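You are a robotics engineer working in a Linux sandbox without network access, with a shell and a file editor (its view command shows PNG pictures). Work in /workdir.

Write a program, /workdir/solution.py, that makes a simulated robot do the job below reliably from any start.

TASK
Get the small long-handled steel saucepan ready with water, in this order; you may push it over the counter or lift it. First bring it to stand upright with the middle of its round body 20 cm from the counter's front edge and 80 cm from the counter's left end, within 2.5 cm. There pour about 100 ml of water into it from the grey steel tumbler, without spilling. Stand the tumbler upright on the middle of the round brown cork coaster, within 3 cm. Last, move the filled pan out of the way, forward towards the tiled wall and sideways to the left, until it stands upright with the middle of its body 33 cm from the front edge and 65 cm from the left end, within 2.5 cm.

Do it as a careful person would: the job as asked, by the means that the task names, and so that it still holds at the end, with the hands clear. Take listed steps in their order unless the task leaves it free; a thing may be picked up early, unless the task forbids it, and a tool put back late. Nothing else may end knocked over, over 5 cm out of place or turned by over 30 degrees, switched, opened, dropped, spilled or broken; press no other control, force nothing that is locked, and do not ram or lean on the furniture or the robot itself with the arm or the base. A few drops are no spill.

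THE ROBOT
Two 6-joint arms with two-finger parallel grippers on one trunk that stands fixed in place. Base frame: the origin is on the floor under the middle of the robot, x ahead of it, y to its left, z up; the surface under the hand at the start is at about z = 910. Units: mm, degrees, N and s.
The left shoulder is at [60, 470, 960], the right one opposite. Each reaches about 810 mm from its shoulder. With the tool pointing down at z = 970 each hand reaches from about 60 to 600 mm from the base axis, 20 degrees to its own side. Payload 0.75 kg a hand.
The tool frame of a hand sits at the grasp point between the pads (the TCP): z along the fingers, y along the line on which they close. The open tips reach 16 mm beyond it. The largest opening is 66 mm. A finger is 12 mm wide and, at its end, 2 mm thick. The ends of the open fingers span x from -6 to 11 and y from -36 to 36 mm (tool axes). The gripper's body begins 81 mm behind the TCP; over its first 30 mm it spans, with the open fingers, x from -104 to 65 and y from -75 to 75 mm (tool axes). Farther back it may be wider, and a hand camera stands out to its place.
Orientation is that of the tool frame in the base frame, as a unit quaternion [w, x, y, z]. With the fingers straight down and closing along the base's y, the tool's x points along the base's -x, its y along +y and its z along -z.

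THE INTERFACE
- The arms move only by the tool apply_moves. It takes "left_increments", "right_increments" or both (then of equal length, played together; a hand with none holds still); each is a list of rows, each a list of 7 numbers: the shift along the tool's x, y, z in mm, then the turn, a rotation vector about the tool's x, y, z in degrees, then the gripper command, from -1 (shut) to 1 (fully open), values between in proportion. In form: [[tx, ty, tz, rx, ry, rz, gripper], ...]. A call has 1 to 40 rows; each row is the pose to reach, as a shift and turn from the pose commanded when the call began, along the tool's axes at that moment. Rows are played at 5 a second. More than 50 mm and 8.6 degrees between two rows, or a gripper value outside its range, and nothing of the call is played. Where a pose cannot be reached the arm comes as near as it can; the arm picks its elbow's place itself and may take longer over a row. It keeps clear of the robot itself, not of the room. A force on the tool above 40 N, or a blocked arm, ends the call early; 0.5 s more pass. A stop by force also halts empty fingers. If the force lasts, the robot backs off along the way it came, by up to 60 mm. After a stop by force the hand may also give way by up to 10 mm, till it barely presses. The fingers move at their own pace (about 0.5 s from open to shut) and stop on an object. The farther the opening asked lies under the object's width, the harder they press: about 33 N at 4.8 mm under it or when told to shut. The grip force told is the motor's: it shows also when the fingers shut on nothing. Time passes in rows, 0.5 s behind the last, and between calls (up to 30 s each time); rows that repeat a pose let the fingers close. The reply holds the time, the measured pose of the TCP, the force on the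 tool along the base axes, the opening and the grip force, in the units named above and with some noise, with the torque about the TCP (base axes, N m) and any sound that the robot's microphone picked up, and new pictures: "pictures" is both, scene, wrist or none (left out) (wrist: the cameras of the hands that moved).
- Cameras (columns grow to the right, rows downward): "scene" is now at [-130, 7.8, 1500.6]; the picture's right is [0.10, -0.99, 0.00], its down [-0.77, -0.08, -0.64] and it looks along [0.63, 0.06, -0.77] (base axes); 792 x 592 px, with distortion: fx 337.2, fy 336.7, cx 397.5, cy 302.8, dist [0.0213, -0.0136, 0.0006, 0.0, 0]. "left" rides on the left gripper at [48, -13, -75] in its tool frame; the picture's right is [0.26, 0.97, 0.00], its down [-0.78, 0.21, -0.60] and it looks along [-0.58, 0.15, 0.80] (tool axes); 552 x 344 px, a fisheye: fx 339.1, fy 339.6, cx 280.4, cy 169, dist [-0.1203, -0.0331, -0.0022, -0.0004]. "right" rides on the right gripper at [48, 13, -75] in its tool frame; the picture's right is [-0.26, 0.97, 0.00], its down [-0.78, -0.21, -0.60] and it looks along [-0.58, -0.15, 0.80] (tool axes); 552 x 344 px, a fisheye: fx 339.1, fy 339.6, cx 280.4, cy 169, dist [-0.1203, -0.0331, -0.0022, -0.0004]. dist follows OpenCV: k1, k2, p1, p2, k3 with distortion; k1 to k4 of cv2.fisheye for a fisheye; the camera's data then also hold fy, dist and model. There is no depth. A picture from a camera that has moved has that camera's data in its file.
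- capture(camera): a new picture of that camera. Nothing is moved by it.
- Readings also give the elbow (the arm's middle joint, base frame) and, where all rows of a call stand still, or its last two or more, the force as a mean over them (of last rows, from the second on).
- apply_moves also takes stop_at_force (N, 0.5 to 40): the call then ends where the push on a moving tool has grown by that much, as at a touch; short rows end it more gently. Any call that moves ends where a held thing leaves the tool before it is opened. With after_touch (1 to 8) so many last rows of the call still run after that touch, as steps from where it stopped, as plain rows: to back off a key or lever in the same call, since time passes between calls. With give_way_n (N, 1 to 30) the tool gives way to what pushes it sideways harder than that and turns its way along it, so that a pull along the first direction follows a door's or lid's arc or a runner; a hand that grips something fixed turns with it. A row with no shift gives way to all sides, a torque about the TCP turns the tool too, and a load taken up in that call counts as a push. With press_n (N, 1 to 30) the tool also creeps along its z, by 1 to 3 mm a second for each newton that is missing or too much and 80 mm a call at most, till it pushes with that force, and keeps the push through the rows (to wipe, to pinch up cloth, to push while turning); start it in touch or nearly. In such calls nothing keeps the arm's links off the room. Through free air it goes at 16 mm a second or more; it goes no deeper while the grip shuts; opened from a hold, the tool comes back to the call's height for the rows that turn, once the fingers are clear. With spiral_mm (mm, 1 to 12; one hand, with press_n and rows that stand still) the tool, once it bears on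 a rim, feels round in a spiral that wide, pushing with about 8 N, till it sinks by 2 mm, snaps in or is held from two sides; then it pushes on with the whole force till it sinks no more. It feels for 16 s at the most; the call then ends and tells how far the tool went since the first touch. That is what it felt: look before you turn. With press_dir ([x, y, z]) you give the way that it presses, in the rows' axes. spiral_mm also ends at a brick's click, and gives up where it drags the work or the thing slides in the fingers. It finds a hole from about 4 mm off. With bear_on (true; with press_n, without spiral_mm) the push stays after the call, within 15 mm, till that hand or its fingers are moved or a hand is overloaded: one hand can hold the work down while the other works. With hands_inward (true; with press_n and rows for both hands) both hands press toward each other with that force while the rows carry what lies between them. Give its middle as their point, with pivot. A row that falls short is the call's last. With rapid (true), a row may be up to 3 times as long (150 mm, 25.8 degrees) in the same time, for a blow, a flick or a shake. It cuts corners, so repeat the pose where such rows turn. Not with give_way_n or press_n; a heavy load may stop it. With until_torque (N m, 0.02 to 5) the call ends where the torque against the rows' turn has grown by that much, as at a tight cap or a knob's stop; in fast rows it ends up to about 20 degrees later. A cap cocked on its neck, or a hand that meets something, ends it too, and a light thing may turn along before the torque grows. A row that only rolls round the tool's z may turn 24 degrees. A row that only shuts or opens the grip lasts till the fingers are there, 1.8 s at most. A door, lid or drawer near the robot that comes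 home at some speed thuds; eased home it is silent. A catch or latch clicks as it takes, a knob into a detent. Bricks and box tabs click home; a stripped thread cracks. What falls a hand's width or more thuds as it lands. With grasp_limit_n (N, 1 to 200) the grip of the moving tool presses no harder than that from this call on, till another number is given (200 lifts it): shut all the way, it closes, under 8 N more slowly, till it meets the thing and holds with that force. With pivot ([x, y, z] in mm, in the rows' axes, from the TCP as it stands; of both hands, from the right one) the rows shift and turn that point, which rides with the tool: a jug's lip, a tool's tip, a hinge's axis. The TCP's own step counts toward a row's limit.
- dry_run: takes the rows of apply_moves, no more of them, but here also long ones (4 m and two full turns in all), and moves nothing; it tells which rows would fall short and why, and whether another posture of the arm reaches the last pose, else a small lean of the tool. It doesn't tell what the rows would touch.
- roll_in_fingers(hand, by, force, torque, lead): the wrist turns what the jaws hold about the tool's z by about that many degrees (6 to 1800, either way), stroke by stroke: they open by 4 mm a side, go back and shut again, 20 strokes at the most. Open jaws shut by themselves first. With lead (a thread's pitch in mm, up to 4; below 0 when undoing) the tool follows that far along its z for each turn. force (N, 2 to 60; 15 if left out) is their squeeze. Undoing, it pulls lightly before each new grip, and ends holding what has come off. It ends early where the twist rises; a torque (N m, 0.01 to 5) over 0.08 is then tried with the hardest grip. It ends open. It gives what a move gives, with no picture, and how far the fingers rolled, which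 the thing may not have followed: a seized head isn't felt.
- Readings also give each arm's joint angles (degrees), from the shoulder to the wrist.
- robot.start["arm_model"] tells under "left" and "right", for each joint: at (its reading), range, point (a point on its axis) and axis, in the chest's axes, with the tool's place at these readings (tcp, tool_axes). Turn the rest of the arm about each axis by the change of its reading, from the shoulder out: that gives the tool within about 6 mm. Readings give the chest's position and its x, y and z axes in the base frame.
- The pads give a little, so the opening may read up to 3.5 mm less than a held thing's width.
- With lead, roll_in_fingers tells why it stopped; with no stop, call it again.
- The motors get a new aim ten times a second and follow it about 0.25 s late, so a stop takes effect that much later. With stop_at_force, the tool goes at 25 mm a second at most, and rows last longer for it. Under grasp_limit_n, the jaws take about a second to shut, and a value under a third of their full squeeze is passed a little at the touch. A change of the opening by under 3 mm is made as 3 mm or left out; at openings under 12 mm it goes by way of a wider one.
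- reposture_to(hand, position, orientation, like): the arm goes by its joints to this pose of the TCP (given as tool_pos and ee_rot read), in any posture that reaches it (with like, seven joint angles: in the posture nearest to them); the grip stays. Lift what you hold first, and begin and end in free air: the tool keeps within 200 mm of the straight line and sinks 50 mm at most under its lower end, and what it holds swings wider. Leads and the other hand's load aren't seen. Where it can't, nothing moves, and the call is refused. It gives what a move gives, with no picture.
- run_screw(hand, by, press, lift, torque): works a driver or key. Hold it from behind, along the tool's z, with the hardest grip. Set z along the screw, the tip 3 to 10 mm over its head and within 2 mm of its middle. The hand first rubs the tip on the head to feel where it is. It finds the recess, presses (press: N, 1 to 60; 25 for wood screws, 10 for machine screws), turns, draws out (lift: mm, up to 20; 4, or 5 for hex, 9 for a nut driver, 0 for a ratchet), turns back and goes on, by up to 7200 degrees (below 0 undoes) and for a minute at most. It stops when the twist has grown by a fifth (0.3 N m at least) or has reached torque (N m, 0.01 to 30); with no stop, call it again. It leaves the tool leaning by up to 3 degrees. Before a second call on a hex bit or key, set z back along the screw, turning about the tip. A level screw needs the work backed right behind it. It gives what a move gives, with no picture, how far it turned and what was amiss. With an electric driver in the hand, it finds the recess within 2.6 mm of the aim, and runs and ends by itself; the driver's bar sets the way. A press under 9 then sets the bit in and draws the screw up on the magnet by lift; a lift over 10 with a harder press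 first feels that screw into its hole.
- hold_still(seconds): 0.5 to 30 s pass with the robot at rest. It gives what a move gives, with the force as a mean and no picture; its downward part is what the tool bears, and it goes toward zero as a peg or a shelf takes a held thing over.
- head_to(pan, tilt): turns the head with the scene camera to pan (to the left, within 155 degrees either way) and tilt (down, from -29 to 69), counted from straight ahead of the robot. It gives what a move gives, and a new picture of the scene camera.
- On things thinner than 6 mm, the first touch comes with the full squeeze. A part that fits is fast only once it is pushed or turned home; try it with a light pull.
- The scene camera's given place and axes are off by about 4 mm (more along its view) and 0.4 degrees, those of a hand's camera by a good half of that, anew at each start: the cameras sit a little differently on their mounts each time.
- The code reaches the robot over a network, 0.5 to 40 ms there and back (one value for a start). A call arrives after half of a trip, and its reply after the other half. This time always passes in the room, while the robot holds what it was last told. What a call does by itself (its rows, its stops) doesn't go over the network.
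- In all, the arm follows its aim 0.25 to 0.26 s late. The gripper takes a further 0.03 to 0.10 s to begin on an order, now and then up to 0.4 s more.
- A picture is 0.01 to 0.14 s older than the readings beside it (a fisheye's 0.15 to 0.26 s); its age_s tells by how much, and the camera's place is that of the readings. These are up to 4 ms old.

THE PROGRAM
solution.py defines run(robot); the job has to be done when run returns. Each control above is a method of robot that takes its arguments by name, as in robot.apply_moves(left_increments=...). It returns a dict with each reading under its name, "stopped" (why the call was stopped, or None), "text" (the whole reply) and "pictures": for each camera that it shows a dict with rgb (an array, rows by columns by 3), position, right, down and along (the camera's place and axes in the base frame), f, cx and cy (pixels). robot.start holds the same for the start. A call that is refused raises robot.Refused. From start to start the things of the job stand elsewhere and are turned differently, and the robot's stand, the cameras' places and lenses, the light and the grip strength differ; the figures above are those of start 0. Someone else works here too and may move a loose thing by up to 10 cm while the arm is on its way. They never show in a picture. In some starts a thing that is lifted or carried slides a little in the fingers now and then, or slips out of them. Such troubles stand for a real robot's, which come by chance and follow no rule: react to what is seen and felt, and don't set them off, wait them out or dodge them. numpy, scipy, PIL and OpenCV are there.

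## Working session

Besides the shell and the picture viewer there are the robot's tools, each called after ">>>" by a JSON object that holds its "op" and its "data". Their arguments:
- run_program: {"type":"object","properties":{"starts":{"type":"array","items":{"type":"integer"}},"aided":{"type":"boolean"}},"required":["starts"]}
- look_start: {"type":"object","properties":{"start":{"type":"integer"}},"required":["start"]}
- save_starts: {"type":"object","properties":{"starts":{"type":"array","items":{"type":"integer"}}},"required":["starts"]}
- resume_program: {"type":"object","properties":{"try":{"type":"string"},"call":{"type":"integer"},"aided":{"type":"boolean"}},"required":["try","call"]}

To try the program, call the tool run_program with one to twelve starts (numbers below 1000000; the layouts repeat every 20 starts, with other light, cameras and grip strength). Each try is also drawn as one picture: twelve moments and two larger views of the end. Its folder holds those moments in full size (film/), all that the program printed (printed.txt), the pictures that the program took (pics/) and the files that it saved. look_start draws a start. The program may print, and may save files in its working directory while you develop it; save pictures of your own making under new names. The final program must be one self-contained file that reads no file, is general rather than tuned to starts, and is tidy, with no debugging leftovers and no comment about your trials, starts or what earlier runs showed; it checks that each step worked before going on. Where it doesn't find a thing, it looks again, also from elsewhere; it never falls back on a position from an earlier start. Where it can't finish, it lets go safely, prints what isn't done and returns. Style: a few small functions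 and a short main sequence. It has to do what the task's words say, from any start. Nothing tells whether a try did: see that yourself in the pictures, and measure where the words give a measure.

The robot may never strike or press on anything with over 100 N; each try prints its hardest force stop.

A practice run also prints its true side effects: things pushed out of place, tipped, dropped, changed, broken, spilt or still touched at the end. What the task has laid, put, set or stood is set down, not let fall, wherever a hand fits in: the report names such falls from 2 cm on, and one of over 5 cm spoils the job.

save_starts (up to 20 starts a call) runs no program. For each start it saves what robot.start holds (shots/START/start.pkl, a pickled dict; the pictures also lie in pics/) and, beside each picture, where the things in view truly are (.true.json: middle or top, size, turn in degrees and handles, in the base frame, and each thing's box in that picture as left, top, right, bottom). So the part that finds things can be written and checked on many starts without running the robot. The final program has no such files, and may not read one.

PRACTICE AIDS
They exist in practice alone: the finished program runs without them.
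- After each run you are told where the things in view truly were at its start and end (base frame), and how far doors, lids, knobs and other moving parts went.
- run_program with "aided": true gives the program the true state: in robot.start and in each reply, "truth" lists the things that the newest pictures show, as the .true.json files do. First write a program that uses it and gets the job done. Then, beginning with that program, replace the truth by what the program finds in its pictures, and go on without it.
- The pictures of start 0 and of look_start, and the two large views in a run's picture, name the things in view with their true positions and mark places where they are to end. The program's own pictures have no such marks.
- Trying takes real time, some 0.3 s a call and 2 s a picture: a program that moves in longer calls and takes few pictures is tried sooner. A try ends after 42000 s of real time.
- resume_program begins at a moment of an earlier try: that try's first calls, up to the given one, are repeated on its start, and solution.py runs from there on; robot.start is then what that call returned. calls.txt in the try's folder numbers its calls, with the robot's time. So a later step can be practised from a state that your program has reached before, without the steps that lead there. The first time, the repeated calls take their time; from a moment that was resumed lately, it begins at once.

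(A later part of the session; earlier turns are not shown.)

```bash
cd /workdir; cat dev/sol.py
```

```text
"""Bring the saucepan to its place, pour 100 ml into it, stand the tumbler on the coaster, move the pan aside.

The head's camera finds the things. The right hand holds the tumbler. The left hand slides the pan by its handle,
and its camera reads the water's level in the tumbler.
Units: mm, degrees, ml. A place is a point on the counter top, in the base frame.
"""
import cv2
import numpy as np
from scipy.spatial.transform import Rotation

POUR_AT, END_AT = (200., 800.), (330., 650.)    # the pan's places, from the front edge and from the left end
SPARE_AT = 110., 980.                           # where the tumbler can be stood meanwhile, clear of the pan
AMOUNT = 100.

TOP, SLAB, BEVEL = 910., 36., 5.                # the counter
PAN_R, PAN_H = 69.5, 70.                        # the pan's rim
CUP_R, CUP_H, CUP_NECK = 37., 92.5, 87.         # the tumbler's rim, and the height at which its lip flares out
MAT_R, MAT_H = 50., 6.                          # the coaster

HANDLE_OUT, HANDLE_H, HANDLE_PITCH = 140., 71., 65.     # where and how the handle is held
CUP_GRIP, CUP_PITCH, POUR_PITCH = 40., 28., 15.         # where and how the tumbler is held
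CARRY_H = 185.
WAIT_AT, GAUGE_AT = np.array([440., -470., TOP]), np.array([235., 165., TOP])   # where the tumbler is held up
LOOKS = (10, 42), (28, 48), (-8, 50)            # the head's pan and tilt
HAND = 200.                                     # from the wrist to the TCP
UP = np.array([0., 0., 1.])


class Trouble(Exception):
    """A step has to be begun again."""


# ---------------------------------------------------------------- geometry

def heading(angle):
    a = np.radians(angle)
    return np.stack([np.cos(a), np.sin(a), 0 * a], -1)


def unit(v):
    return v / np.linalg.norm(v, axis=-1, keepdims=True)


def apart(a, b):
    return np.linalg.norm((a - b)[:2])


def around(place):
    """The area in which to look for a thing that was at this place."""
    return place + [[-130, -130, 0], [130, 130, 0]]


def grid(xs, ys, z):
    return np.stack(np.meshgrid(xs, ys, [z], indexing="ij"), -1)[:, :, 0]


def aim(azimuth, pitch, roll=0.):
    """The tool's orientation; the pitch counts down from level."""
    return Rotation.from_euler("ZYZ", [azimuth, 90 + pitch, roll], degrees=True)


def cup_frame(turn):
    """The tumbler's axes as it is first gripped by a tool so turned: x points ahead and z up its axis."""
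    return turn * aim(0, CUP_PITCH).inv()


def wall(height):
    """The tumbler's radius."""
    return 27.1 + .069 * height


def volume(level, tilt=0.):
    """The water in the tumbler when it reaches this level on the side that the tumbler is tilted to."""
    height, across = np.meshgrid(np.arange(2.1, CUP_NECK, .2), np.arange(-.99, 1, .02))
    radius = wall(height) - .3
    wet = height - level < np.tan(np.radians(tilt)) * (across * radius - wall(level) + .3)
    return np.sum(wet * 2 * radius ** 2 * np.sqrt(1 - across ** 2)) * .2 * .02 / 1000


def tilt_that_keeps(amount):
    tilts = np.arange(88., 29, -2)
    return np.interp(amount, [volume(CUP_NECK, tilt) for tilt in tilts], tilts)


# ---------------------------------------------------------------- pictures

class View:
    """A picture with its camera."""

    def __init__(self, picture, mount=np.eye(3)):
        self.rgb = np.asarray(picture["rgb"], np.float32)
        self.brown = self.rgb[..., 0] - self.rgb[..., 2]
        self.light = np.log((self.rgb.mean(2) - 2 * (self.brown - 40).clip(0)).clip(30 * (self.brown > 40)) + 12)
        self.eye = np.array(picture["position"], float)
        self.axes = mount @ [picture["right"], picture["down"], picture["along"]]
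        self.matrix = np.array([[picture["f"], 0, picture["cx"]], [0, picture["fy"], picture["cy"]], [0, 0, 1.]])
        self.dist = np.array(picture["dist"], float)
        self.fisheye = picture["model"] == "fisheye"

    def pixels(self, points):
        x, y, z = np.moveaxis((points - self.eye) @ self.axes.T, -1, 0)
        k = self.dist
        if self.fisheye:
            r = np.hypot(x, y) + 1e-9
            t = np.minimum(np.arctan2(r, z), 1.25)
            s = t * np.polyval([*k[::-1], 1], t * t) / r
            u, v = x * s, y * s
        else:
            x, y = x / np.maximum(z, 1), y / np.maximum(z, 1)
            r2 = np.minimum(x * x + y * y, 3)
            s = np.polyval([k[4], k[1], k[0], 1], r2)
            u = x * s + 2 * k[2] * x * y + k[3] * (r2 + 2 * x * x)
            v = y * s + 2 * k[3] * x * y + k[2] * (r2 + 2 * y * y)
        return np.stack([u, v, np.ones_like(u)], -1) @ self.matrix[:2].T

    def sample(self, image, points):
        """The image's values at a table of points; NaN outside the picture."""
        at = self.pixels(points).astype(np.float32)
        return cv2.remap(image, at, None, cv2.INTER_LINEAR, borderValue=(np.nan,) * 3)

    def step(self, image, points, across):
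        return np.nan_to_num(self.sample(image, points + across) - self.sample(image, points - across))

    def mount_error(self):
        """The turn of the scene camera that makes the room's straight lines run along the base axes."""
        ends = cv2.createLineSegmentDetector().detect(self.rgb.mean(2).astype(np.uint8))[0].reshape(-1, 2, 2)
        length = np.linalg.norm(ends[:, 0] - ends[:, 1], axis=1)
        ends, length = ends[length > 15], length[length > 15]
        flat = cv2.undistortPoints(ends.reshape(-1, 1, 2), self.matrix, self.dist).reshape(-1, 2, 2)
        rays = unit(np.dstack([flat, np.ones((len(flat), 2))]) @ self.axes)
        normal, lever = unit(np.cross(rays[:, 0], rays[:, 1])), np.sqrt(1.01 - rays.mean(1) ** 2)
        turn, each = Rotation.identity(), np.arange(len(ends))
        for width in (.02, .015, .01, .007, .005, .005, .005):
            turned = turn.apply(normal)
            axis = (np.abs(turned) / lever).argmin(1)
            miss = (turned / lever)[each, axis]
            slope = np.cross(turned, np.eye(3)[axis]) / lever[each, axis, None]
            weighted = slope.T * length ** 1.5 / (1 + (miss / width) ** 2) ** 2
            turn = Rotation.from_rotvec(-np.linalg.solve(weighted @ slope + 100 * np.eye(3), weighted @ miss)) * turn
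        return turn.apply(self.axes) @ self.axes.T


def peak(values, score, reach):
    """The middle of a score's highest peak, and its height."""
    best = score.argmax()
    weight = (score - score[best] / 2).clip(0) * (np.abs(values - values[best]) <= reach)
    return values @ weight / (weight.sum() + 1e-9), score[best]


# The spot_ and sight_ functions give what they find and its clarity, which is over 1 where it can be trusted.

def spot_corner(view):
    """The counter's front left corner: its front stands out against the wood, its end against the wall."""
    xs, ys = np.arange(150., 600), np.arange(450., 1250, 1.5)
    brown = np.log((view.rgb[..., 0] + 25) / (view.rgb[..., 2] + 25))
    steps = view.step(brown, grid(xs, np.arange(-400., 500, 5), TOP - SLAB), 3 * heading(180))
    front, clear_front = peak(xs, steps.clip(-.3, .3).mean(1) / .3, 6)
    steps = view.step(view.light, grid(front + np.arange(30, 720, 5), ys, TOP), 4.5 * heading(90))
    left, clear_left = peak(ys, steps.clip(-.4, .4).mean(0) / .4, 9)
    return np.array([front, left + BEVEL, TOP]), min(clear_front, clear_left) / .3


def ring_scores(view, image, radii, cap, xs, ys, z):
    """For each middle on a grid: how much higher the image is, all round, at a pair's first radius than its second."""
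    cell = xs[1] - xs[0]
    pad = int(np.max(radii) / cell) + 2
    flat = view.sample(image, grid(*(a[0] + cell * np.arange(-pad, len(a) + pad) for a in (xs, ys)), z))

    def at(offset):
        i, j = np.rint(offset[:2] / cell).astype(int) + pad
        return flat[i:i + len(xs), j:j + len(ys)]

    ways = heading(np.arange(0, 360, 7.5))
    return np.min([sum(np.nan_to_num(at(way * high) - at(way * low)).clip(-cap, cap) for way in ways)
                   for high, low in radii], 0) / (cap * len(ways))


def spot_round(view, area, image, height, radii, cap, least):
    (x0, y0, z), (x1, y1, _) = area
    xs, ys = np.arange(x0, x1, 2.), np.arange(y0, y1, 2.)
    score = ring_scores(view, image, radii, cap, xs, ys, z + height)
    i, j = np.unravel_index(score.argmax(), score.shape)
    xs, ys = xs[i] + np.arange(-8, 8.1, .5), ys[j] + np.arange(-8, 8.1, .5)
    fine = ring_scores(view, image, radii, 3 * cap, xs, ys, z + height)
    weight = (fine - .8 * fine.max()).clip(0) + 1e-9
    return np.tensordot(weight, grid(xs, ys, z), 2) / weight.sum(), score.max() / least


def spot_pan(view, area):
    """A bright bowl on the dark counter."""
    return spot_round(view, area, view.light, PAN_H, [(PAN_R - 3, PAN_R + 4), (PAN_R - 25, PAN_R + 15)], .5, .48)


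def spot_tumbler(view, area):
    """A bright ring with a dark inside."""
    return spot_round(view, area, view.light, CUP_H, [(CUP_R - 2, CUP_R + 4.5), (CUP_R - 2, CUP_R - 10.5)], .4, .43)


def spot_coaster(view, area):
    """A brown disc."""
    return spot_round(view, area, view.brown, -MAT_H / 2, [(MAT_R - 6, MAT_R + 6)], 30, .48)


def spot_handle(view, pan):
    """The way that the pan's dark handle points: it begins with a bright ferrule and ends with a hole."""
    ways, light = np.arange(360.), cv2.GaussianBlur(view.light, (0, 0), .7)

    def at(outs, across, height):
        along = heading(ways)[:, None] * np.reshape(outs, (-1, 1))
        return view.sample(light, pan + along + heading(ways + 90)[:, None] * across + height * UP)

    beside = at([98, 104, 110], -5, 64), at([80, 84, 88], 17, 54), at([80, 84, 88], -17, 54)
    ferrule = np.nan_to_num(at([76, 80, 84], 0, 54).mean(1) - np.mean(beside, 2).max(0))
    outs = np.arange(200., 214, 2)
    beside = [at(outs + x, y, 99) for x, y, _ in 8 * heading(np.arange(0, 360, 60))]
    hole = np.nan_to_num(np.min(beside, 0) - at(outs, 0, 99)).max(1)
    ferrule = np.max([np.roll(ferrule, shift) for shift in range(-4, 5)], 0)
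    return peak(ways, np.sqrt(ferrule.clip(0, .5) * hole.clip(0)) / .25, 3)


class Tumblers:
    """Tries at the tumbler's pose: each is the point of its axis at a height, and the axis' two slopes."""

    def __init__(self, tries, height, eye):
        self.axis = unit(np.c_[tries[:, 3:], np.ones(len(tries))])[:, None]
        self.foot = tries[:, None, :3] - height * self.axis
        self.side = unit(np.cross(self.axis, eye - self.foot))
        self.near = np.cross(self.side, self.axis)
        up, out = (np.sum((eye - self.foot) * way, -1) for way in (self.axis, self.near))
        self.flank = np.degrees(np.arccos((wall(up) / out).clip(-1, 1)))

    def at(self, height, radius, angle):
        """Points on each try; the angle counts from the eye's side."""
        out = heading(angle) * np.expand_dims(radius, -1)
        return self.foot + self.axis * np.expand_dims(height, -1) + self.near * out[..., :1] + self.side * out[..., 1:2]


def search(score, starts, spread, blur):
    """Cross-entropy search from each start, with ever less blur; gives the best try and its score."""
    random, ends = np.random.default_rng(0), []
    for mean in starts:
        scatter = np.diag(np.square(spread))
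        for count, width in zip([1500] + 17 * [300], np.geomspace(blur, 1, 18)):
            tries = random.multivariate_normal(mean, scatter, count)
            best = tries[score(tries, width).argsort()[-25:]]
            scatter = (scatter + (best - mean).T @ (best - mean) / len(best)) / 2
            mean = best.mean(0)
        ends.append(mean)
    scores = score(np.array(ends), 1)
    return ends[scores.argmax()], scores.max()


def sight_outline(view, starts, spread):
    """The tumbler's pose, seen from the side: its flanks, foot and rim are sharp, and all within them is blurred."""
    light = np.log(view.rgb + 25)
    fine = cv2.GaussianBlur(light, (0, 0), 1) - cv2.GaussianBlur(light, (0, 0), 2.5)
    across, along = (np.abs(cv2.Sobel(fine, -1, *order)).mean(2) for order in ((1, 0), (0, 1)))
    edges = np.dstack([across - .7 * along, along - .7 * across]).clip(0)
    edges /= edges + 3 * np.median(across)
    band = np.ones((3, int(1700 / apart(view.eye, starts[0][:3]))))
    clutter = cv2.dilate((cv2.GaussianBlur(edges, (0, 0), 1.5)[..., 0] - .45).clip(0), band)
    heights, arc = np.linspace(3, 86, 28), np.linspace(-60, 60, 16)

    def trace(image, points):
        lengths = np.linalg.norm(np.gradient(view.pixels(points), axis=1), axis=2)
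        return np.nansum(view.sample(image, points) * lengths.clip(0, 16), 1)

    def score(tries, blur):
        cups, sharp = Tumblers(tries, CUP_GRIP, view.eye), cv2.GaussianBlur(edges, (0, 0), blur) - .3 + .015 * blur
        total = trace(sharp[..., 1], cups.at(1.2, 25.5, arc)) + trace(sharp[..., 1], cups.at(CUP_H, CUP_R, arc))
        for flank in (cups.flank, -cups.flank):
            total += trace(sharp[..., 0], cups.at(heights, wall(heights) + .3, flank))
            total -= 2 * trace(clutter, cups.at(heights, wall(heights), .55 * flank))
        return total - np.sum(((tries[:, None] - starts) / spread) ** 2, 2).min(1)

    fit, best = search(score, np.array(starts), spread, 4.5)
    return fit, best / 80


def sight_level(view, middle, highest):
    """The water's level, seen from above: the bright lip gives the pose, and the far wall is lighter under water."""
    def score(tries, blur):
        cups, ring, far = Tumblers(tries, CUP_H, view.eye), np.arange(0., 360, 7.5), np.linspace(100, 260, 24)
        rim, neck = cups.at(CUP_H, CUP_R, ring), cups.at(CUP_NECK + .5, 32.8, far)
        lighter = cups.at(CUP_H, CUP_R - .7, ring) - rim, cups.at(CUP_NECK + 1, 33.3, far) - neck
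        steps = view.step(view.rgb, np.hstack([rim, neck]), blur * np.hstack(lighter)).mean(2)
        return np.mean(steps / (np.abs(steps) + 12), 1)

    starts = [np.r_[middle + [x, y, CUP_H - CUP_GRIP], 0, 0] for x in (-9, 9) for y in (-9, 9)]
    fit, best = search(score, starts, (9, 9, 10, .08, .08), 7)
    cup, heights = Tumblers(fit[None], CUP_H, view.eye), np.arange(3., highest + 2, .25)[:, None]
    lines = cup.at(heights, wall(heights) - .3, np.arange(160., 206, 1.5))
    dark = np.percentile(np.nan_to_num(view.sample(view.rgb, lines)).mean(2), 15, axis=1) + 1
    level, contrast = peak(heights[6:-6, 0], np.log(dark[:-12] / dark[12:]), 3)
    return level - wall(level) * cup.near[0, 0, 2], min(best / .63, contrast / .18)


# ---------------------------------------------------------------- the arms

class Arm:
    """One arm. Every move starts from the newest reading, so what the soft joints sag is made up."""

    def __init__(self, robot, reading, side, shoulder_y):
        self.robot, self.reading, self.side = robot, reading, side
        self.shoulder = np.array([60., shoulder_y, 960.])
        self.grip = 1.

    @property
    def place(self):
        return np.array(self.reading[self.side + "_tool_pos"], float)

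    @property
    def turn(self):
        return Rotation.from_quat(np.roll(self.reading[self.side + "_ee_rot"], -1))

    @property
    def opening(self):
        return self.reading[self.side + "_opening"]

    @property
    def holding(self):
        return self.grip < 0 and self.opening > 12

    def azimuth(self, point, bend=0.):
        """The tool's heading at a point, with the wrist bent sideways by about that much."""
        x, y, _ = point - self.shoulder
        return np.degrees(np.arctan2(y, x)) + bend * (1 - .9 * HAND / np.hypot(x, y))

    def view(self):
        return View(self.robot.capture(camera=self.side)["pictures"][self.side])

    def glide(self, place, turn, seconds):
        """One smooth, straight move; tells whether the arm got through it."""
        back = self.turn.inv()
        whole = np.r_[back.apply(place - self.place), (back * turn).as_rotvec(degrees=True)]
        shares = (1 - np.cos(np.linspace(0, np.pi, min(int(5 * seconds) + 2, 40))[1:])) / 2
        rows = [[*(share * whole).tolist(), self.grip] for share in [*shares, 1.]]
        reply = self.robot.apply_moves(**{self.side + "_increments": rows})
        self.reading.update(reply)
        if self.grip < 0 and not self.holding:
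            raise Trouble(f"the {self.side} hand holds nothing")
        return not reply["stopped"] and not any("out of reach" in key for key in reply)

    def move(self, place, turn=None, speed=100., within=30.):
        """Go there, and again while the reading isn't within so many mm."""
        turn = self.turn if turn is None else turn
        for _ in range(4):
            swing = (self.turn.inv() * turn).magnitude()
            through = self.glide(place, turn, max(np.linalg.norm(place - self.place) / speed, swing / .4, .4))
            miss = np.linalg.norm(self.place - place)
            if through and miss < within:
                return
        if miss > max(within, 15):
            raise Trouble(f"the {self.side} hand can't get to {place.round()}")

    def fingers(self, grip):
        self.grip = grip
        self.glide(self.place, self.turn, .8)

    def take(self, width):
        self.fingers(-1.)
        if abs(self.opening - width) > 7:
            self.fingers(1.)
            raise Trouble(f"the {self.side} hand has a wrong grip")

    def touch_down(self, expected):
        """Sink in small steps until the hand stops following, or slides down what it holds; then ease the push."""
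        heights = [np.inf, np.inf, self.place[2]]
        while heights[-1] > expected + 16 or (heights[-3] - heights[-1] > 3.5 and heights[-1] > expected - 10):
            if heights[max(len(heights) - 7, 0)] - heights[-1] < 6:
                raise Trouble(f"something is under the {self.side} hand")
            self.glide(self.place - 5 * UP, self.turn, 0.)
            heights.append(self.place[2])
        self.glide(self.place + 7 * UP, self.turn, 0.)

    def park(self):
        """Open, back away from what is near, and go out of the head camera's way."""
        home = self.shoulder + [200, 0, 210]
        if self.grip < 1:
            self.fingers(1.)
        if self.place[2] < TOP + 140:
            self.move(self.place - self.turn.apply(100 * UP) + 10 * UP, speed=50)
        if np.linalg.norm(self.place - home) > 30:
            self.move(home, aim(0, 90), speed=150)


# ---------------------------------------------------------------- the job

class Job:
    """Each step tells whether it finds its aim reached; if not, it works towards it."""

    def __init__(self, robot):
        self.robot, self.reading = robot, dict(robot.start)
        self.left, self.right = Arm(robot, self.reading, "left", 470.), Arm(robot, self.reading, "right", -470.)
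        self.mount = np.eye(3)
        self.corner = self.worktop = self.cup_area = None
        self.offset = self.width = None         # of the last grip: from the place as seen to that as read; the opening
        self.slid, self.lean = np.zeros(3), 0.  # how the tumbler has moved in the fingers since
        self.levels, self.tilt = [], None       # the water's levels in the tumbler, and the last tilt that it poured at

    def achieve(self, step):
        for _ in range(14):
            try:
                self.clear_view()
                if step():
                    return True
            except (Trouble, self.robot.Refused) as why:
                print("Trouble:", why)
        return False

    def clear_view(self):
        self.left.park()
        if self.right.holding:
            self.carry(WAIT_AT)
            self.mind_grip()
        else:
            self.right.park()

    def look(self, pan, tilt):
        self.reading.update(self.robot.head_to(pan=pan, tilt=tilt))
        return View(self.reading["pictures"]["scene"], self.mount)

    def find(self, spot, *where):
        for look in LOOKS:
            found, clarity = spot(self.look(*look), *where)
            if clarity > 1:
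                return found
        raise Trouble(f"can't see the {spot.__name__[5:]}")

    def confirm(self, spot, place):
        if apart(self.find(spot, around(place)), place) > 15:
            raise Trouble(f"the {spot.__name__[5:]} has moved")

    def measured(self, from_front, from_left):
        return self.corner + [from_front, -from_left, 0]

    def survey(self):
        self.mount = self.look(*LOOKS[0]).mount_error() @ self.mount
        self.corner = self.find(spot_corner)
        self.worktop = self.cup_area = np.array([self.measured(30, 1400), self.measured(420, 330)])
        return True

    # The pan

    def take_handle(self, pan):
        way = self.find(spot_handle, pan)
        place, turn = pan + HANDLE_OUT * heading(way) + HANDLE_H * UP, aim(way + 180, HANDLE_PITCH)
        for back, within in ((115, 30), (55, 6), (28, 6)):
            self.left.move(place - turn.apply(back * UP), turn, speed=130, within=within)
            self.confirm(spot_pan, pan)
        self.left.move(place, turn, speed=60, within=4)
        self.left.take(27)
        return way

    def slide_pan(self, measures):
        """Slide the pan to a place, turning its handle towards the shoulder."""
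        arm, goal = self.left, self.measured(*measures)
        pan = self.find(spot_pan, self.worktop)
        if apart(pan, goal) < 11:
            return True
        swing = (arm.azimuth(goal) - self.take_handle(pan)) % 360 - 180
        height = arm.place[2] + 1
        for _ in range(3):
            pan = self.find(spot_pan, around(pan))
            if apart(pan, goal) < 5:
                break
            lever, facing = arm.place - pan, arm.turn
            for share in np.linspace(0, 1, int(max(apart(goal, pan) / 50, abs(swing) / 15)) + 2)[1:]:
                spin = Rotation.from_euler("z", share * swing, degrees=True)
                place = pan + share * (goal - pan) + spin.apply(lever)
                arm.move(np.r_[place[:2], height], spin * facing, speed=40, within=30 if share < 1 else 5)
            pan, swing = goal, 0.
        return False

    # The tumbler

    def upright(self, place, height, short=0., bend=None):
        """The right hand's pose for the upright tumbler at a height over a place, or so much short of it."""
        far = apart(place, self.right.shoulder)
        way = self.right.azimuth(place, np.interp(far, [650, 740], [20, 4]) if bend is None else bend)
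        off_counter, in_reach = 45 - .57 * (height - self.slid[2]), np.interp(far, [650, 750], [58, 28])
        turn = aim(way, max(min(CUP_PITCH - self.lean, in_reach), off_counter))
        return place + height * UP - short * heading(way) - cup_frame(turn).apply(self.slid), turn

    def take_tumbler(self):
        arm, self.slid, self.lean = self.right, np.zeros(3), 0.
        place = self.find(spot_tumbler, self.cup_area)
        for height, within in ((CARRY_H, 30), (CUP_GRIP + 12, 6)):
            arm.move(*self.upright(place, height, 80), within=within)
            self.confirm(spot_tumbler, place)
        middle, turn = self.upright(place, CUP_GRIP)
        for stops in ((60, 36), (0,)):
            starts = [np.r_[middle + [x, y, 0], 0, 0] for x in (-10, 10) for y in (-10, 10)]
            fit, clarity = sight_outline(arm.view(), starts, (10, 10, 8, .04, .04))
            if clarity < 1:
                raise Trouble("the tumbler isn't in front of the hand")
            middle = fit[:3]
            for short in stops:
                arm.move(middle - cup_frame(turn).apply([short, 0, 0]), turn, speed=40)
        arm.take(2 * wall(CUP_GRIP))
        self.offset, self.width = arm.place - place - CUP_GRIP * UP, arm.opening

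    def see_seat(self):
        """See how the tumbler sits in the fingers. As it tapers, their opening tells best how far it has risen."""
        arm, view = self.right, self.right.view()
        back, risen = cup_frame(arm.turn).inv(), (self.width - arm.opening) / .17
        view.eye, view.axes = back.apply(view.eye - arm.place), back.apply(view.axes)
        starts = [[x, 0, risen + .8 * x, slope, 0] for x in (-2, -15) for slope in (-.6, -.3, 0, .3)]
        (ahead, _, _, slope, _), clarity = sight_outline(view, starts, (6, 1.5, 6, .1, .012))
        if clarity > 1:
            self.slid = np.array([ahead, 0, risen + .8 * ahead])
            self.lean += np.clip(np.degrees(np.arctan(slope)) - self.lean, -12, 12)     # more takes a second look

    def mind_grip(self):
        """Stand the tumbler down, to be taken anew, if it has slid or turned far."""
        self.see_seat()
        if not (-22 < self.slid[0] < 8 and -20 < self.slid[2] < 15 and -15 < self.lean < 12):
            self.let_go()
            raise Trouble("the tumbler has slid in the fingers")

    def carry(self, place, bend=None):
        """Raise the tumbler clear of the pan and its handle, then take it over a place."""
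        arm = self.right
        if arm.place[2] + self.slid[2] < TOP + CARRY_H - 20:
            arm.move(np.r_[arm.place[:2], TOP + CARRY_H - self.slid[2]], speed=60, within=10)
            self.see_seat()
        arm.move(*self.upright(place, CARRY_H, bend=bend), within=10)

    def set_down(self, place):
        for within in (30, 5):
            self.see_seat()
            goal, turn = self.upright(place + self.offset, CUP_GRIP)
            self.right.move(goal + 28 * UP, turn, speed=40, within=within)
        self.right.touch_down(goal[2])
        self.cup_area = around(place)
        self.right.park()

    def gauge(self):
        """Show the tumbler to the left hand's camera; gives the water in it."""
        self.carry(GAUGE_AT, bend=0.)
        self.mind_grip()
        self.carry(GAUGE_AT, bend=0.)
        middle = self.right.place + cup_frame(self.right.turn).apply(self.slid)
        for aside, above in ((0, 160), (12, 150), (-12, 150)):
            way = self.left.azimuth(middle) + aside
            self.left.move(middle + above * UP - 60 * heading(way), aim(way, 84), speed=150, within=8)
            self.robot.hold_still(seconds=1)
            level, clarity = sight_level(self.left.view(), middle, 67 if self.tilt is None else self.levels[0] - 14)
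            if clarity > 1:
                self.levels.append(level)
                return volume(level)
        raise Trouble("can't see the water in the tumbler")

    def over_pan(self, pan, tilt, height):
        """The right hand's pose for the tumbler rolled to a tilt, with its lip over the pan."""
        way, pitches = self.right.azimuth(pan, -24), np.radians([CUP_PITCH - self.lean, POUR_PITCH])
        roll = np.arccos(min((np.cos(np.radians(tilt)) - np.sin(pitches).prod()) / np.cos(pitches).prod(), .97))
        turn = aim(way, POUR_PITCH, -np.degrees(roll))
        strayed = self.slid + (CUP_H - CUP_GRIP) * np.array([np.sin(np.radians(self.lean)), 0, 0])
        return pan + 8 * heading(way) - 72 * heading(way + 90) + height * UP - cup_frame(turn).apply(strayed), turn

    def tip(self, pan, tilt):
        """Pour at a tilt and come back; gives the tilt that was read."""
        arm = self.right
        arm.move(*self.over_pan(pan, 20, CARRY_H))
        self.mind_grip()
        arm.move(*self.over_pan(pan, 20, 165), within=6)
        self.confirm(spot_pan, pan)
        arm.glide(*self.over_pan(pan, tilt, 145), 6.)
        self.robot.hold_still(seconds=1.5)
        axis = (arm.turn * aim(0, CUP_PITCH - self.lean).inv()).apply(UP)
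        arm.move(*self.over_pan(pan, 20, CARRY_H), within=12)
        return np.degrees(np.arccos(axis[2]))

    # The steps

    def bring_pan(self):
        """The tumbler is taken up first, as it may stand in the pan's way."""
        if not self.right.holding:
            self.take_tumbler()
            return False
        return self.slide_pan(POUR_AT)

    def pour(self):
        """Pour most of the water by the tumbler's shape, then the rest by what that tilt has really kept."""
        if not self.bring_pan():
            return False
        pan = self.find(spot_pan, self.worktop)
        for _ in range(4):
            kept = self.gauge()
            keep = volume(self.levels[0]) - AMOUNT
            if kept < keep + 7:
                return True
            margin = 9 if self.tilt is None else volume(CUP_NECK, self.tilt) - kept + 2
            self.tilt = self.tip(pan, tilt_that_keeps(keep + margin))
        return False

    def stand_tumbler(self):
        mat = self.find(spot_coaster, self.worktop + [[0, 0, MAT_H], [140, 0, MAT_H]])
        if self.right.holding:
            for height, short in ((CARRY_H, 110), (110, 30)):
                self.right.move(*self.upright(mat, height, short))
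                self.confirm(spot_coaster, mat)
            self.set_down(mat)
        elif apart(self.find(spot_tumbler, self.cup_area), mat) < 20:
            return True
        else:
            self.take_tumbler()
        return False

    def move_pan_aside(self):
        return self.slide_pan(END_AT) and self.stand_tumbler()

    def let_go(self):
        if self.right.holding:
            self.carry(self.measured(*SPARE_AT))
            self.set_down(self.measured(*SPARE_AT))
        return True


def run(robot):
    job = Job(robot)
    steps = [job.survey, job.bring_pan, job.pour, job.stand_tumbler, job.move_pan_aside]
    while steps and job.achieve(steps[0]):
        steps.pop(0)
    if steps:
        job.achieve(job.let_go)
        print("Not done:", ", ".join(step.__name__.replace("_", " ") for step in steps))
    else:
        print(f"Done, with {volume(job.levels[0]) - volume(job.levels[-1]):.0f} ml in the pan.")
```

```bash
cd /workdir; cat dev/wrap.py; cat dev/d.py; cat dev/show.py; cat dev/ev.py; cat dev/kin.py; ls runs | tail -30
```

```text
# ======================= development wrapper =======================
import pickle as _pk, traceback as _tb, builtins as _b, functools as _ft
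np.set_printoptions(precision=1, suppress=True, linewidth=250)
_LOG = []; _F = [None]
def note(*a):
    _b.print('   ##', *a, file=_F[0]); _LOG.append(('note', a, {}))
def print(*a):
    _b.print(*a); note('PRINT', *map(str, a))
def _watch(f):
    @_ft.wraps(f)
    def g(*a):
        r = f(*a); note(f.__name__, np.round(r[0] * (1 if np.size(r[0]) != 5 else np.array([1, 1, 1, 57.3, 57.3])), 1), round(float(r[1]), 2)); return r
    return g
for _n in [n for n in globals() if n.startswith(('spot_', 'sight_')) and n != 'spot_round']: globals()[_n] = _watch(globals()[_n])
def _mark(name):
    f = getattr(Job, name)
    @_ft.wraps(f)
    def g(s, *a, **k):
        note('>' + name, *a); r = f(s, *a, **k)
        if r is not None: note('<' + name, r)
        return r
    setattr(Job, name, g)
for _n in ('take_tumbler', 'take_handle', 'gauge', 'tip', 'set_down', 'slide_pan', 'stand_tumbler'): _mark(_n)
_ss = Job.see_seat
def _s2(s):
    _ss(s); note('seat', s.slid.round(), round(s.lean))
Job.see_seat = _s2
def _tr(r, n):
    for t in r.get('truth', []):
        if t['name'] == n: return t
class _Proxy:
    def __init__(s, robot):
        s._r = robot; s.start = robot.start; s.Refused = robot.Refused; _LOG.append(('start', {}, robot.start))
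    def __getattr__(s, name):
        def call(**k):
            r = getattr(s._r, name)(**k); _LOG.append((name, k, r))
            line = f"{len([l for l in _LOG if l[0]!='note'])-1:3d} {name[:5]}"
            for side in ('left', 'right'):
                rows = k.get(side + '_increments')
                if rows or (name == 'hold_still' and side == 'right'):
                    line += f" t={r['time_s']:.0f} {side[0]} n={len(rows or [])} p={np.round(r[side+'_tool_pos']).astype(int).tolist()} q={np.delete(np.round(r[side+'_joint angles']),2).astype(int).tolist()} F={np.linalg.norm(r[side+'_wrist_force']):.0f} op={r[side+'_opening']}".replace(', ', ',')
            if name == 'capture': line += ' ' + k['camera']
            if 'pictures' in r and r['pictures']:
                for n, l in (('milk pan', 'P'), ('steel tumbler', 'T'), ('coaster', 'M')):
                    t = _tr(r, n)
                    if t:
                        c = np.array(t['centre'])
                        if l == 'P': c = c - 74.5 * heading(t['yaw']) - 3 * heading(t['yaw'] - 90)
                        line += f" {l}={c.round().astype(int).tolist()}".replace(', ', ',') + (f" y{t['yaw']:.0f}" if l == 'P' else '') + (f" t{t['tilt']}" if l != 'M' else '')
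            if r.get('stopped'): line += ' STOP ' + r['stopped'][:110]
            for key in r:
                if 'reach' in key or 'short' in key or 'sound' in key or 'heard' in key: line += f' !!{key}: {str(r[key])[:150]}'
            _b.print(line, file=_F[0]); return r
        return call
_run = run
def run(robot):
    _F[0] = open('out.txt', 'w')
    try: _run(_Proxy(robot))
    except Exception: _b.print(_tb.format_exc(), file=_F[0]); _b.print(_tb.format_exc()[-300:])
    finally: _F[0].close(); _pk.dump(_LOG, open('log.pkl', 'wb'))
import pickle,glob,numpy as np,cv2
from show import sheet,label,dots,tr,project,save
import sol as S
np.set_printoptions(precision=1,suppress=True,linewidth=220)
def calls(d):
    return [l for l in pickle.load(open(d+'/log.pkl','rb')) if l[0]!='note']
def dirs(*ns):
    return [d for n in ns for d in sorted(glob.glob(f'/workdir/runs/{n:03d}_start*'),key=lambda d:int(d.split('start')[-1]))]
def gauges(d):
    L=calls(d); out=[]
    for i,(n,k,r) in enumerate(L):
        if n=='capture' and k['camera']=='left' and L[i-1][0]=='hold_still':
            h=L[i-1][2]; q=h['right_ee_rot']
            out.append((r['pictures']['left'],np.array(h['right_tool_pos']),tr(r,'steel tumbler')))
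    return out
def scenes(d):
    "levelled scene views with truth"
    L=calls(d); M=None; last=None
    for i,(n,k,r) in enumerate(L):
        if 'left_tool_pos' in r: last=r
        if n=='head_to' and M is None:
            v=S.View(r['pictures']['scene']); M=v.mount_error()
        if M is not None and 'scene' in (r.get('pictures') or {}):
            v=S.View(r['pictures']['scene']); v.axes=M@v.axes
            yield i,v,r,last
def truepan(r):
    t=tr(r,'milk pan'); c=np.array(t['centre'])-74.5*S.heading(t['yaw'])-3*S.heading(t['yaw']-90); c[2]=910; return c,t['yaw'],t['tilt']
def truecorner(d):
    c=np.array(tr(calls(d)[0][2],'granite counter')['top']); return c+[-390,950,0]
import sys,pickle,glob,numpy as np,cv2
from cam import *
def load(run): return pickle.load(open(glob.glob(f'/workdir/runs/{int(run):03d}_*')[0]+'/log.pkl','rb'))
def sheet(ims,cols,name='/tmp/a.png',g=0.6):
    h=max(i.shape[0] for i in ims); w=max(i.shape[1] for i in ims)
    rows=-(-len(ims)//cols); S=np.zeros((rows*h,cols*w,3),np.uint8)
    for k,i in enumerate(ims): S[k//cols*h:k//cols*h+i.shape[0],k%cols*w:k%cols*w+i.shape[1]]=i
    save(name,S,g)
def label(im,t):
    im=np.ascontiguousarray(im).copy(); cv2.putText(im,t,(4,14),0,0.5,(255,255,0),1); return im
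def circ(c,r,n=60):
    a=np.linspace(0,2*np.pi,n,endpoint=False); return np.array(c,float)+r*np.c_[np.cos(a),np.sin(a),0*a]
def dots(im,uv,col=(255,0,0)):
    for u,v in uv:
        if 0<=round(u)<im.shape[1] and 0<=round(v)<im.shape[0]: im[int(round(v)),int(round(u))]=col
def runs(n):
    out={}
    for d in glob.glob(f'/workdir/runs/{int(n):03d}_start*'):
        try: out[int(d.split('start')[-1])]=pickle.load(open(d+'/log.pkl','rb'))
        except Exception as e: pass
    return dict(sorted(out.items()))
def tr(r,name):
    for t in r.get('truth',[]):
        if t['name']==name: return t
np.set_printoptions(precision=1,suppress=True,linewidth=200)
"summary of tries from out.txt (aided tries give true errors)"
import sys,re,glob,json,numpy as np
np.set_printoptions(precision=0,suppress=True,linewidth=220)
LAY={0:(280,850),1:(230,900),2:(230,800),3:(230,800),4:(230,900),5:(280,850),6:(280,750),7:(280,950),8:(230,800),9:(230,700),10:(280,750),11:(230,700),12:(230,800),13:(330,700),14:(230,700),15:(230,850),16:(230,700),17:(230,950),18:(280,950),19:(330,700)}
def vec(l,k):
    m=re.search(r' '+k+r'=(\[[^\]]*\])',l); return np.array(json.loads(m.group(1)),float) if m else None
def summary(d):
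    s=int(d.split('start')[-1]); f,l=LAY[s%20]; T=open(d+'/out.txt').read().splitlines()
    cl={}; o=[]; P=C=M=None; pour=[]; g=[]; tl=[]; F=0; ev=[]; corner=None; lean=[]
    for i,x in enumerate(T):
        m=re.match(r'   ## (s[pi]\w+) (.*) ([-\d.]+)$',x)
        if m:
            cl.setdefault(m.group(1)[5:].strip('_'),[]).append(float(m.group(3)))
            if m.group(1)=='spot_corner': corner=np.array(m.group(2).strip('[]').split(),float)[:2]-[f,l]
        for k in 'PTM':
            v=vec(x,k)
            if v is not None:
                if k=='P':P=v
                if k=='T':C=v
                if k=='M':M=v
        m=re.search(r' F=(\d+)',x); F=max(F,int(m.group(1))) if m else F
        if '<tip' in x: tl.append(round(float(x.split()[-1])))
        if '>gauge' in x and P is not None: pour.append(P[:2]-[f+200,l-800])
        if '<gauge' in x:
            g.append(round(float(x.split()[-1]))); m=re.search(r'T=\S+ t(\d+)',T[i-2]); lean.append(m and int(m.group(1)))
        if 'STOP' in x or '!!' in x: ev.append(x[:4]+x[x.find('STOP' if 'STOP' in x else '!!'):][:70])
        if 'Trouble' in x or 'Error' in x or 'Not done' in x: ev.append(x.replace('   ## PRINT ',''))
    o=f'{s:3d} corner {corner}'
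    if P is not None: o+=f' pan1 {pour and pour[-1]} pan2 {P[:2]-[f+330,l-650]} cup {(C-M)[:2]} lean {lean}'
    o+=f' ml {g} = {g and g[0]-g[-1]} tilt {tl} F{F} '+' '.join(f'{k[:3]}{min(v):.2f}' for k,v in cl.items())
    print(o)
    for e in ev[:8]: print('       ',e)
for n in sys.argv[1:]:
    for d in sorted(glob.glob(f'/workdir/runs/{int(n):03d}_start*'),key=lambda d:int(d.split('start')[-1])): summary(d)
import numpy as np
from scipy.spatial.transform import Rotation as Rot
from lib import aim,unit
L1,L2,L3=305.8,300.,200.
def ik(p,r,side='right'):
    S=np.array([60,470 if side=='left' else -470,960.])
    w=np.array(p)-r.apply([0,0,L3])-S
    az=np.arctan2(w[1],w[0]); h=np.hypot(w[0],w[1]); d=np.linalg.norm(w)
    if d>L1+L2: return None
    el=np.arctan2(w[2],h)
    a2=np.arccos((d*d+L2*L2-L1*L1)/(2*d*L2)); a1=np.arccos((d*d+L1*L1-L2*L2)/(2*d*L1))
    fp=a2-el  # forearm pitch down
    F=Rot.from_euler('ZY',[az,np.pi/2+fp])
    e=(F.inv()*r).as_euler('ZYZ',degrees=True)
    return dict(d=round(d),az=round(np.degrees(az),1),sh=round(90-np.degrees(el+a1)-11.3,1),el=round(np.degrees(a1+a2)+11.3,1),fp=round(np.degrees(fp),1),w=e.round(1))
if __name__=='__main__':
    import warnings; warnings.simplefilter('ignore')
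    from show import *
    for t,r in load(7)[5:18]:
        q=r['right_ee_rot']; print(t,r['right_joint angles'],ik(r['right_tool_pos'],Rot.from_quat([*q[1:],q[0]])))
    for psi in (0,-20,20):
      print('psi',psi)
      for h in (40,80,150):
        print(h,[ (D,k['d'],*map(int,k['w'][:2])) for D in range(290,770,60) if (k:=ik(np.array([60+D,-470,910+h]),aim(psi,28)))])
016_start147
016_start169
016_start28
016_start41
016_start62
016_start83
017_start10
017_start13
017_start3
017_start6
018_start147
018_start169
018_start25
018_start28
018_start35
018_start41
018_start62
018_start83
019_start147
019_start200
019_start201
019_start202
019_start204
019_start205
019_start207
019_start208
019_start211
019_start213
019_start217
019_start218
```

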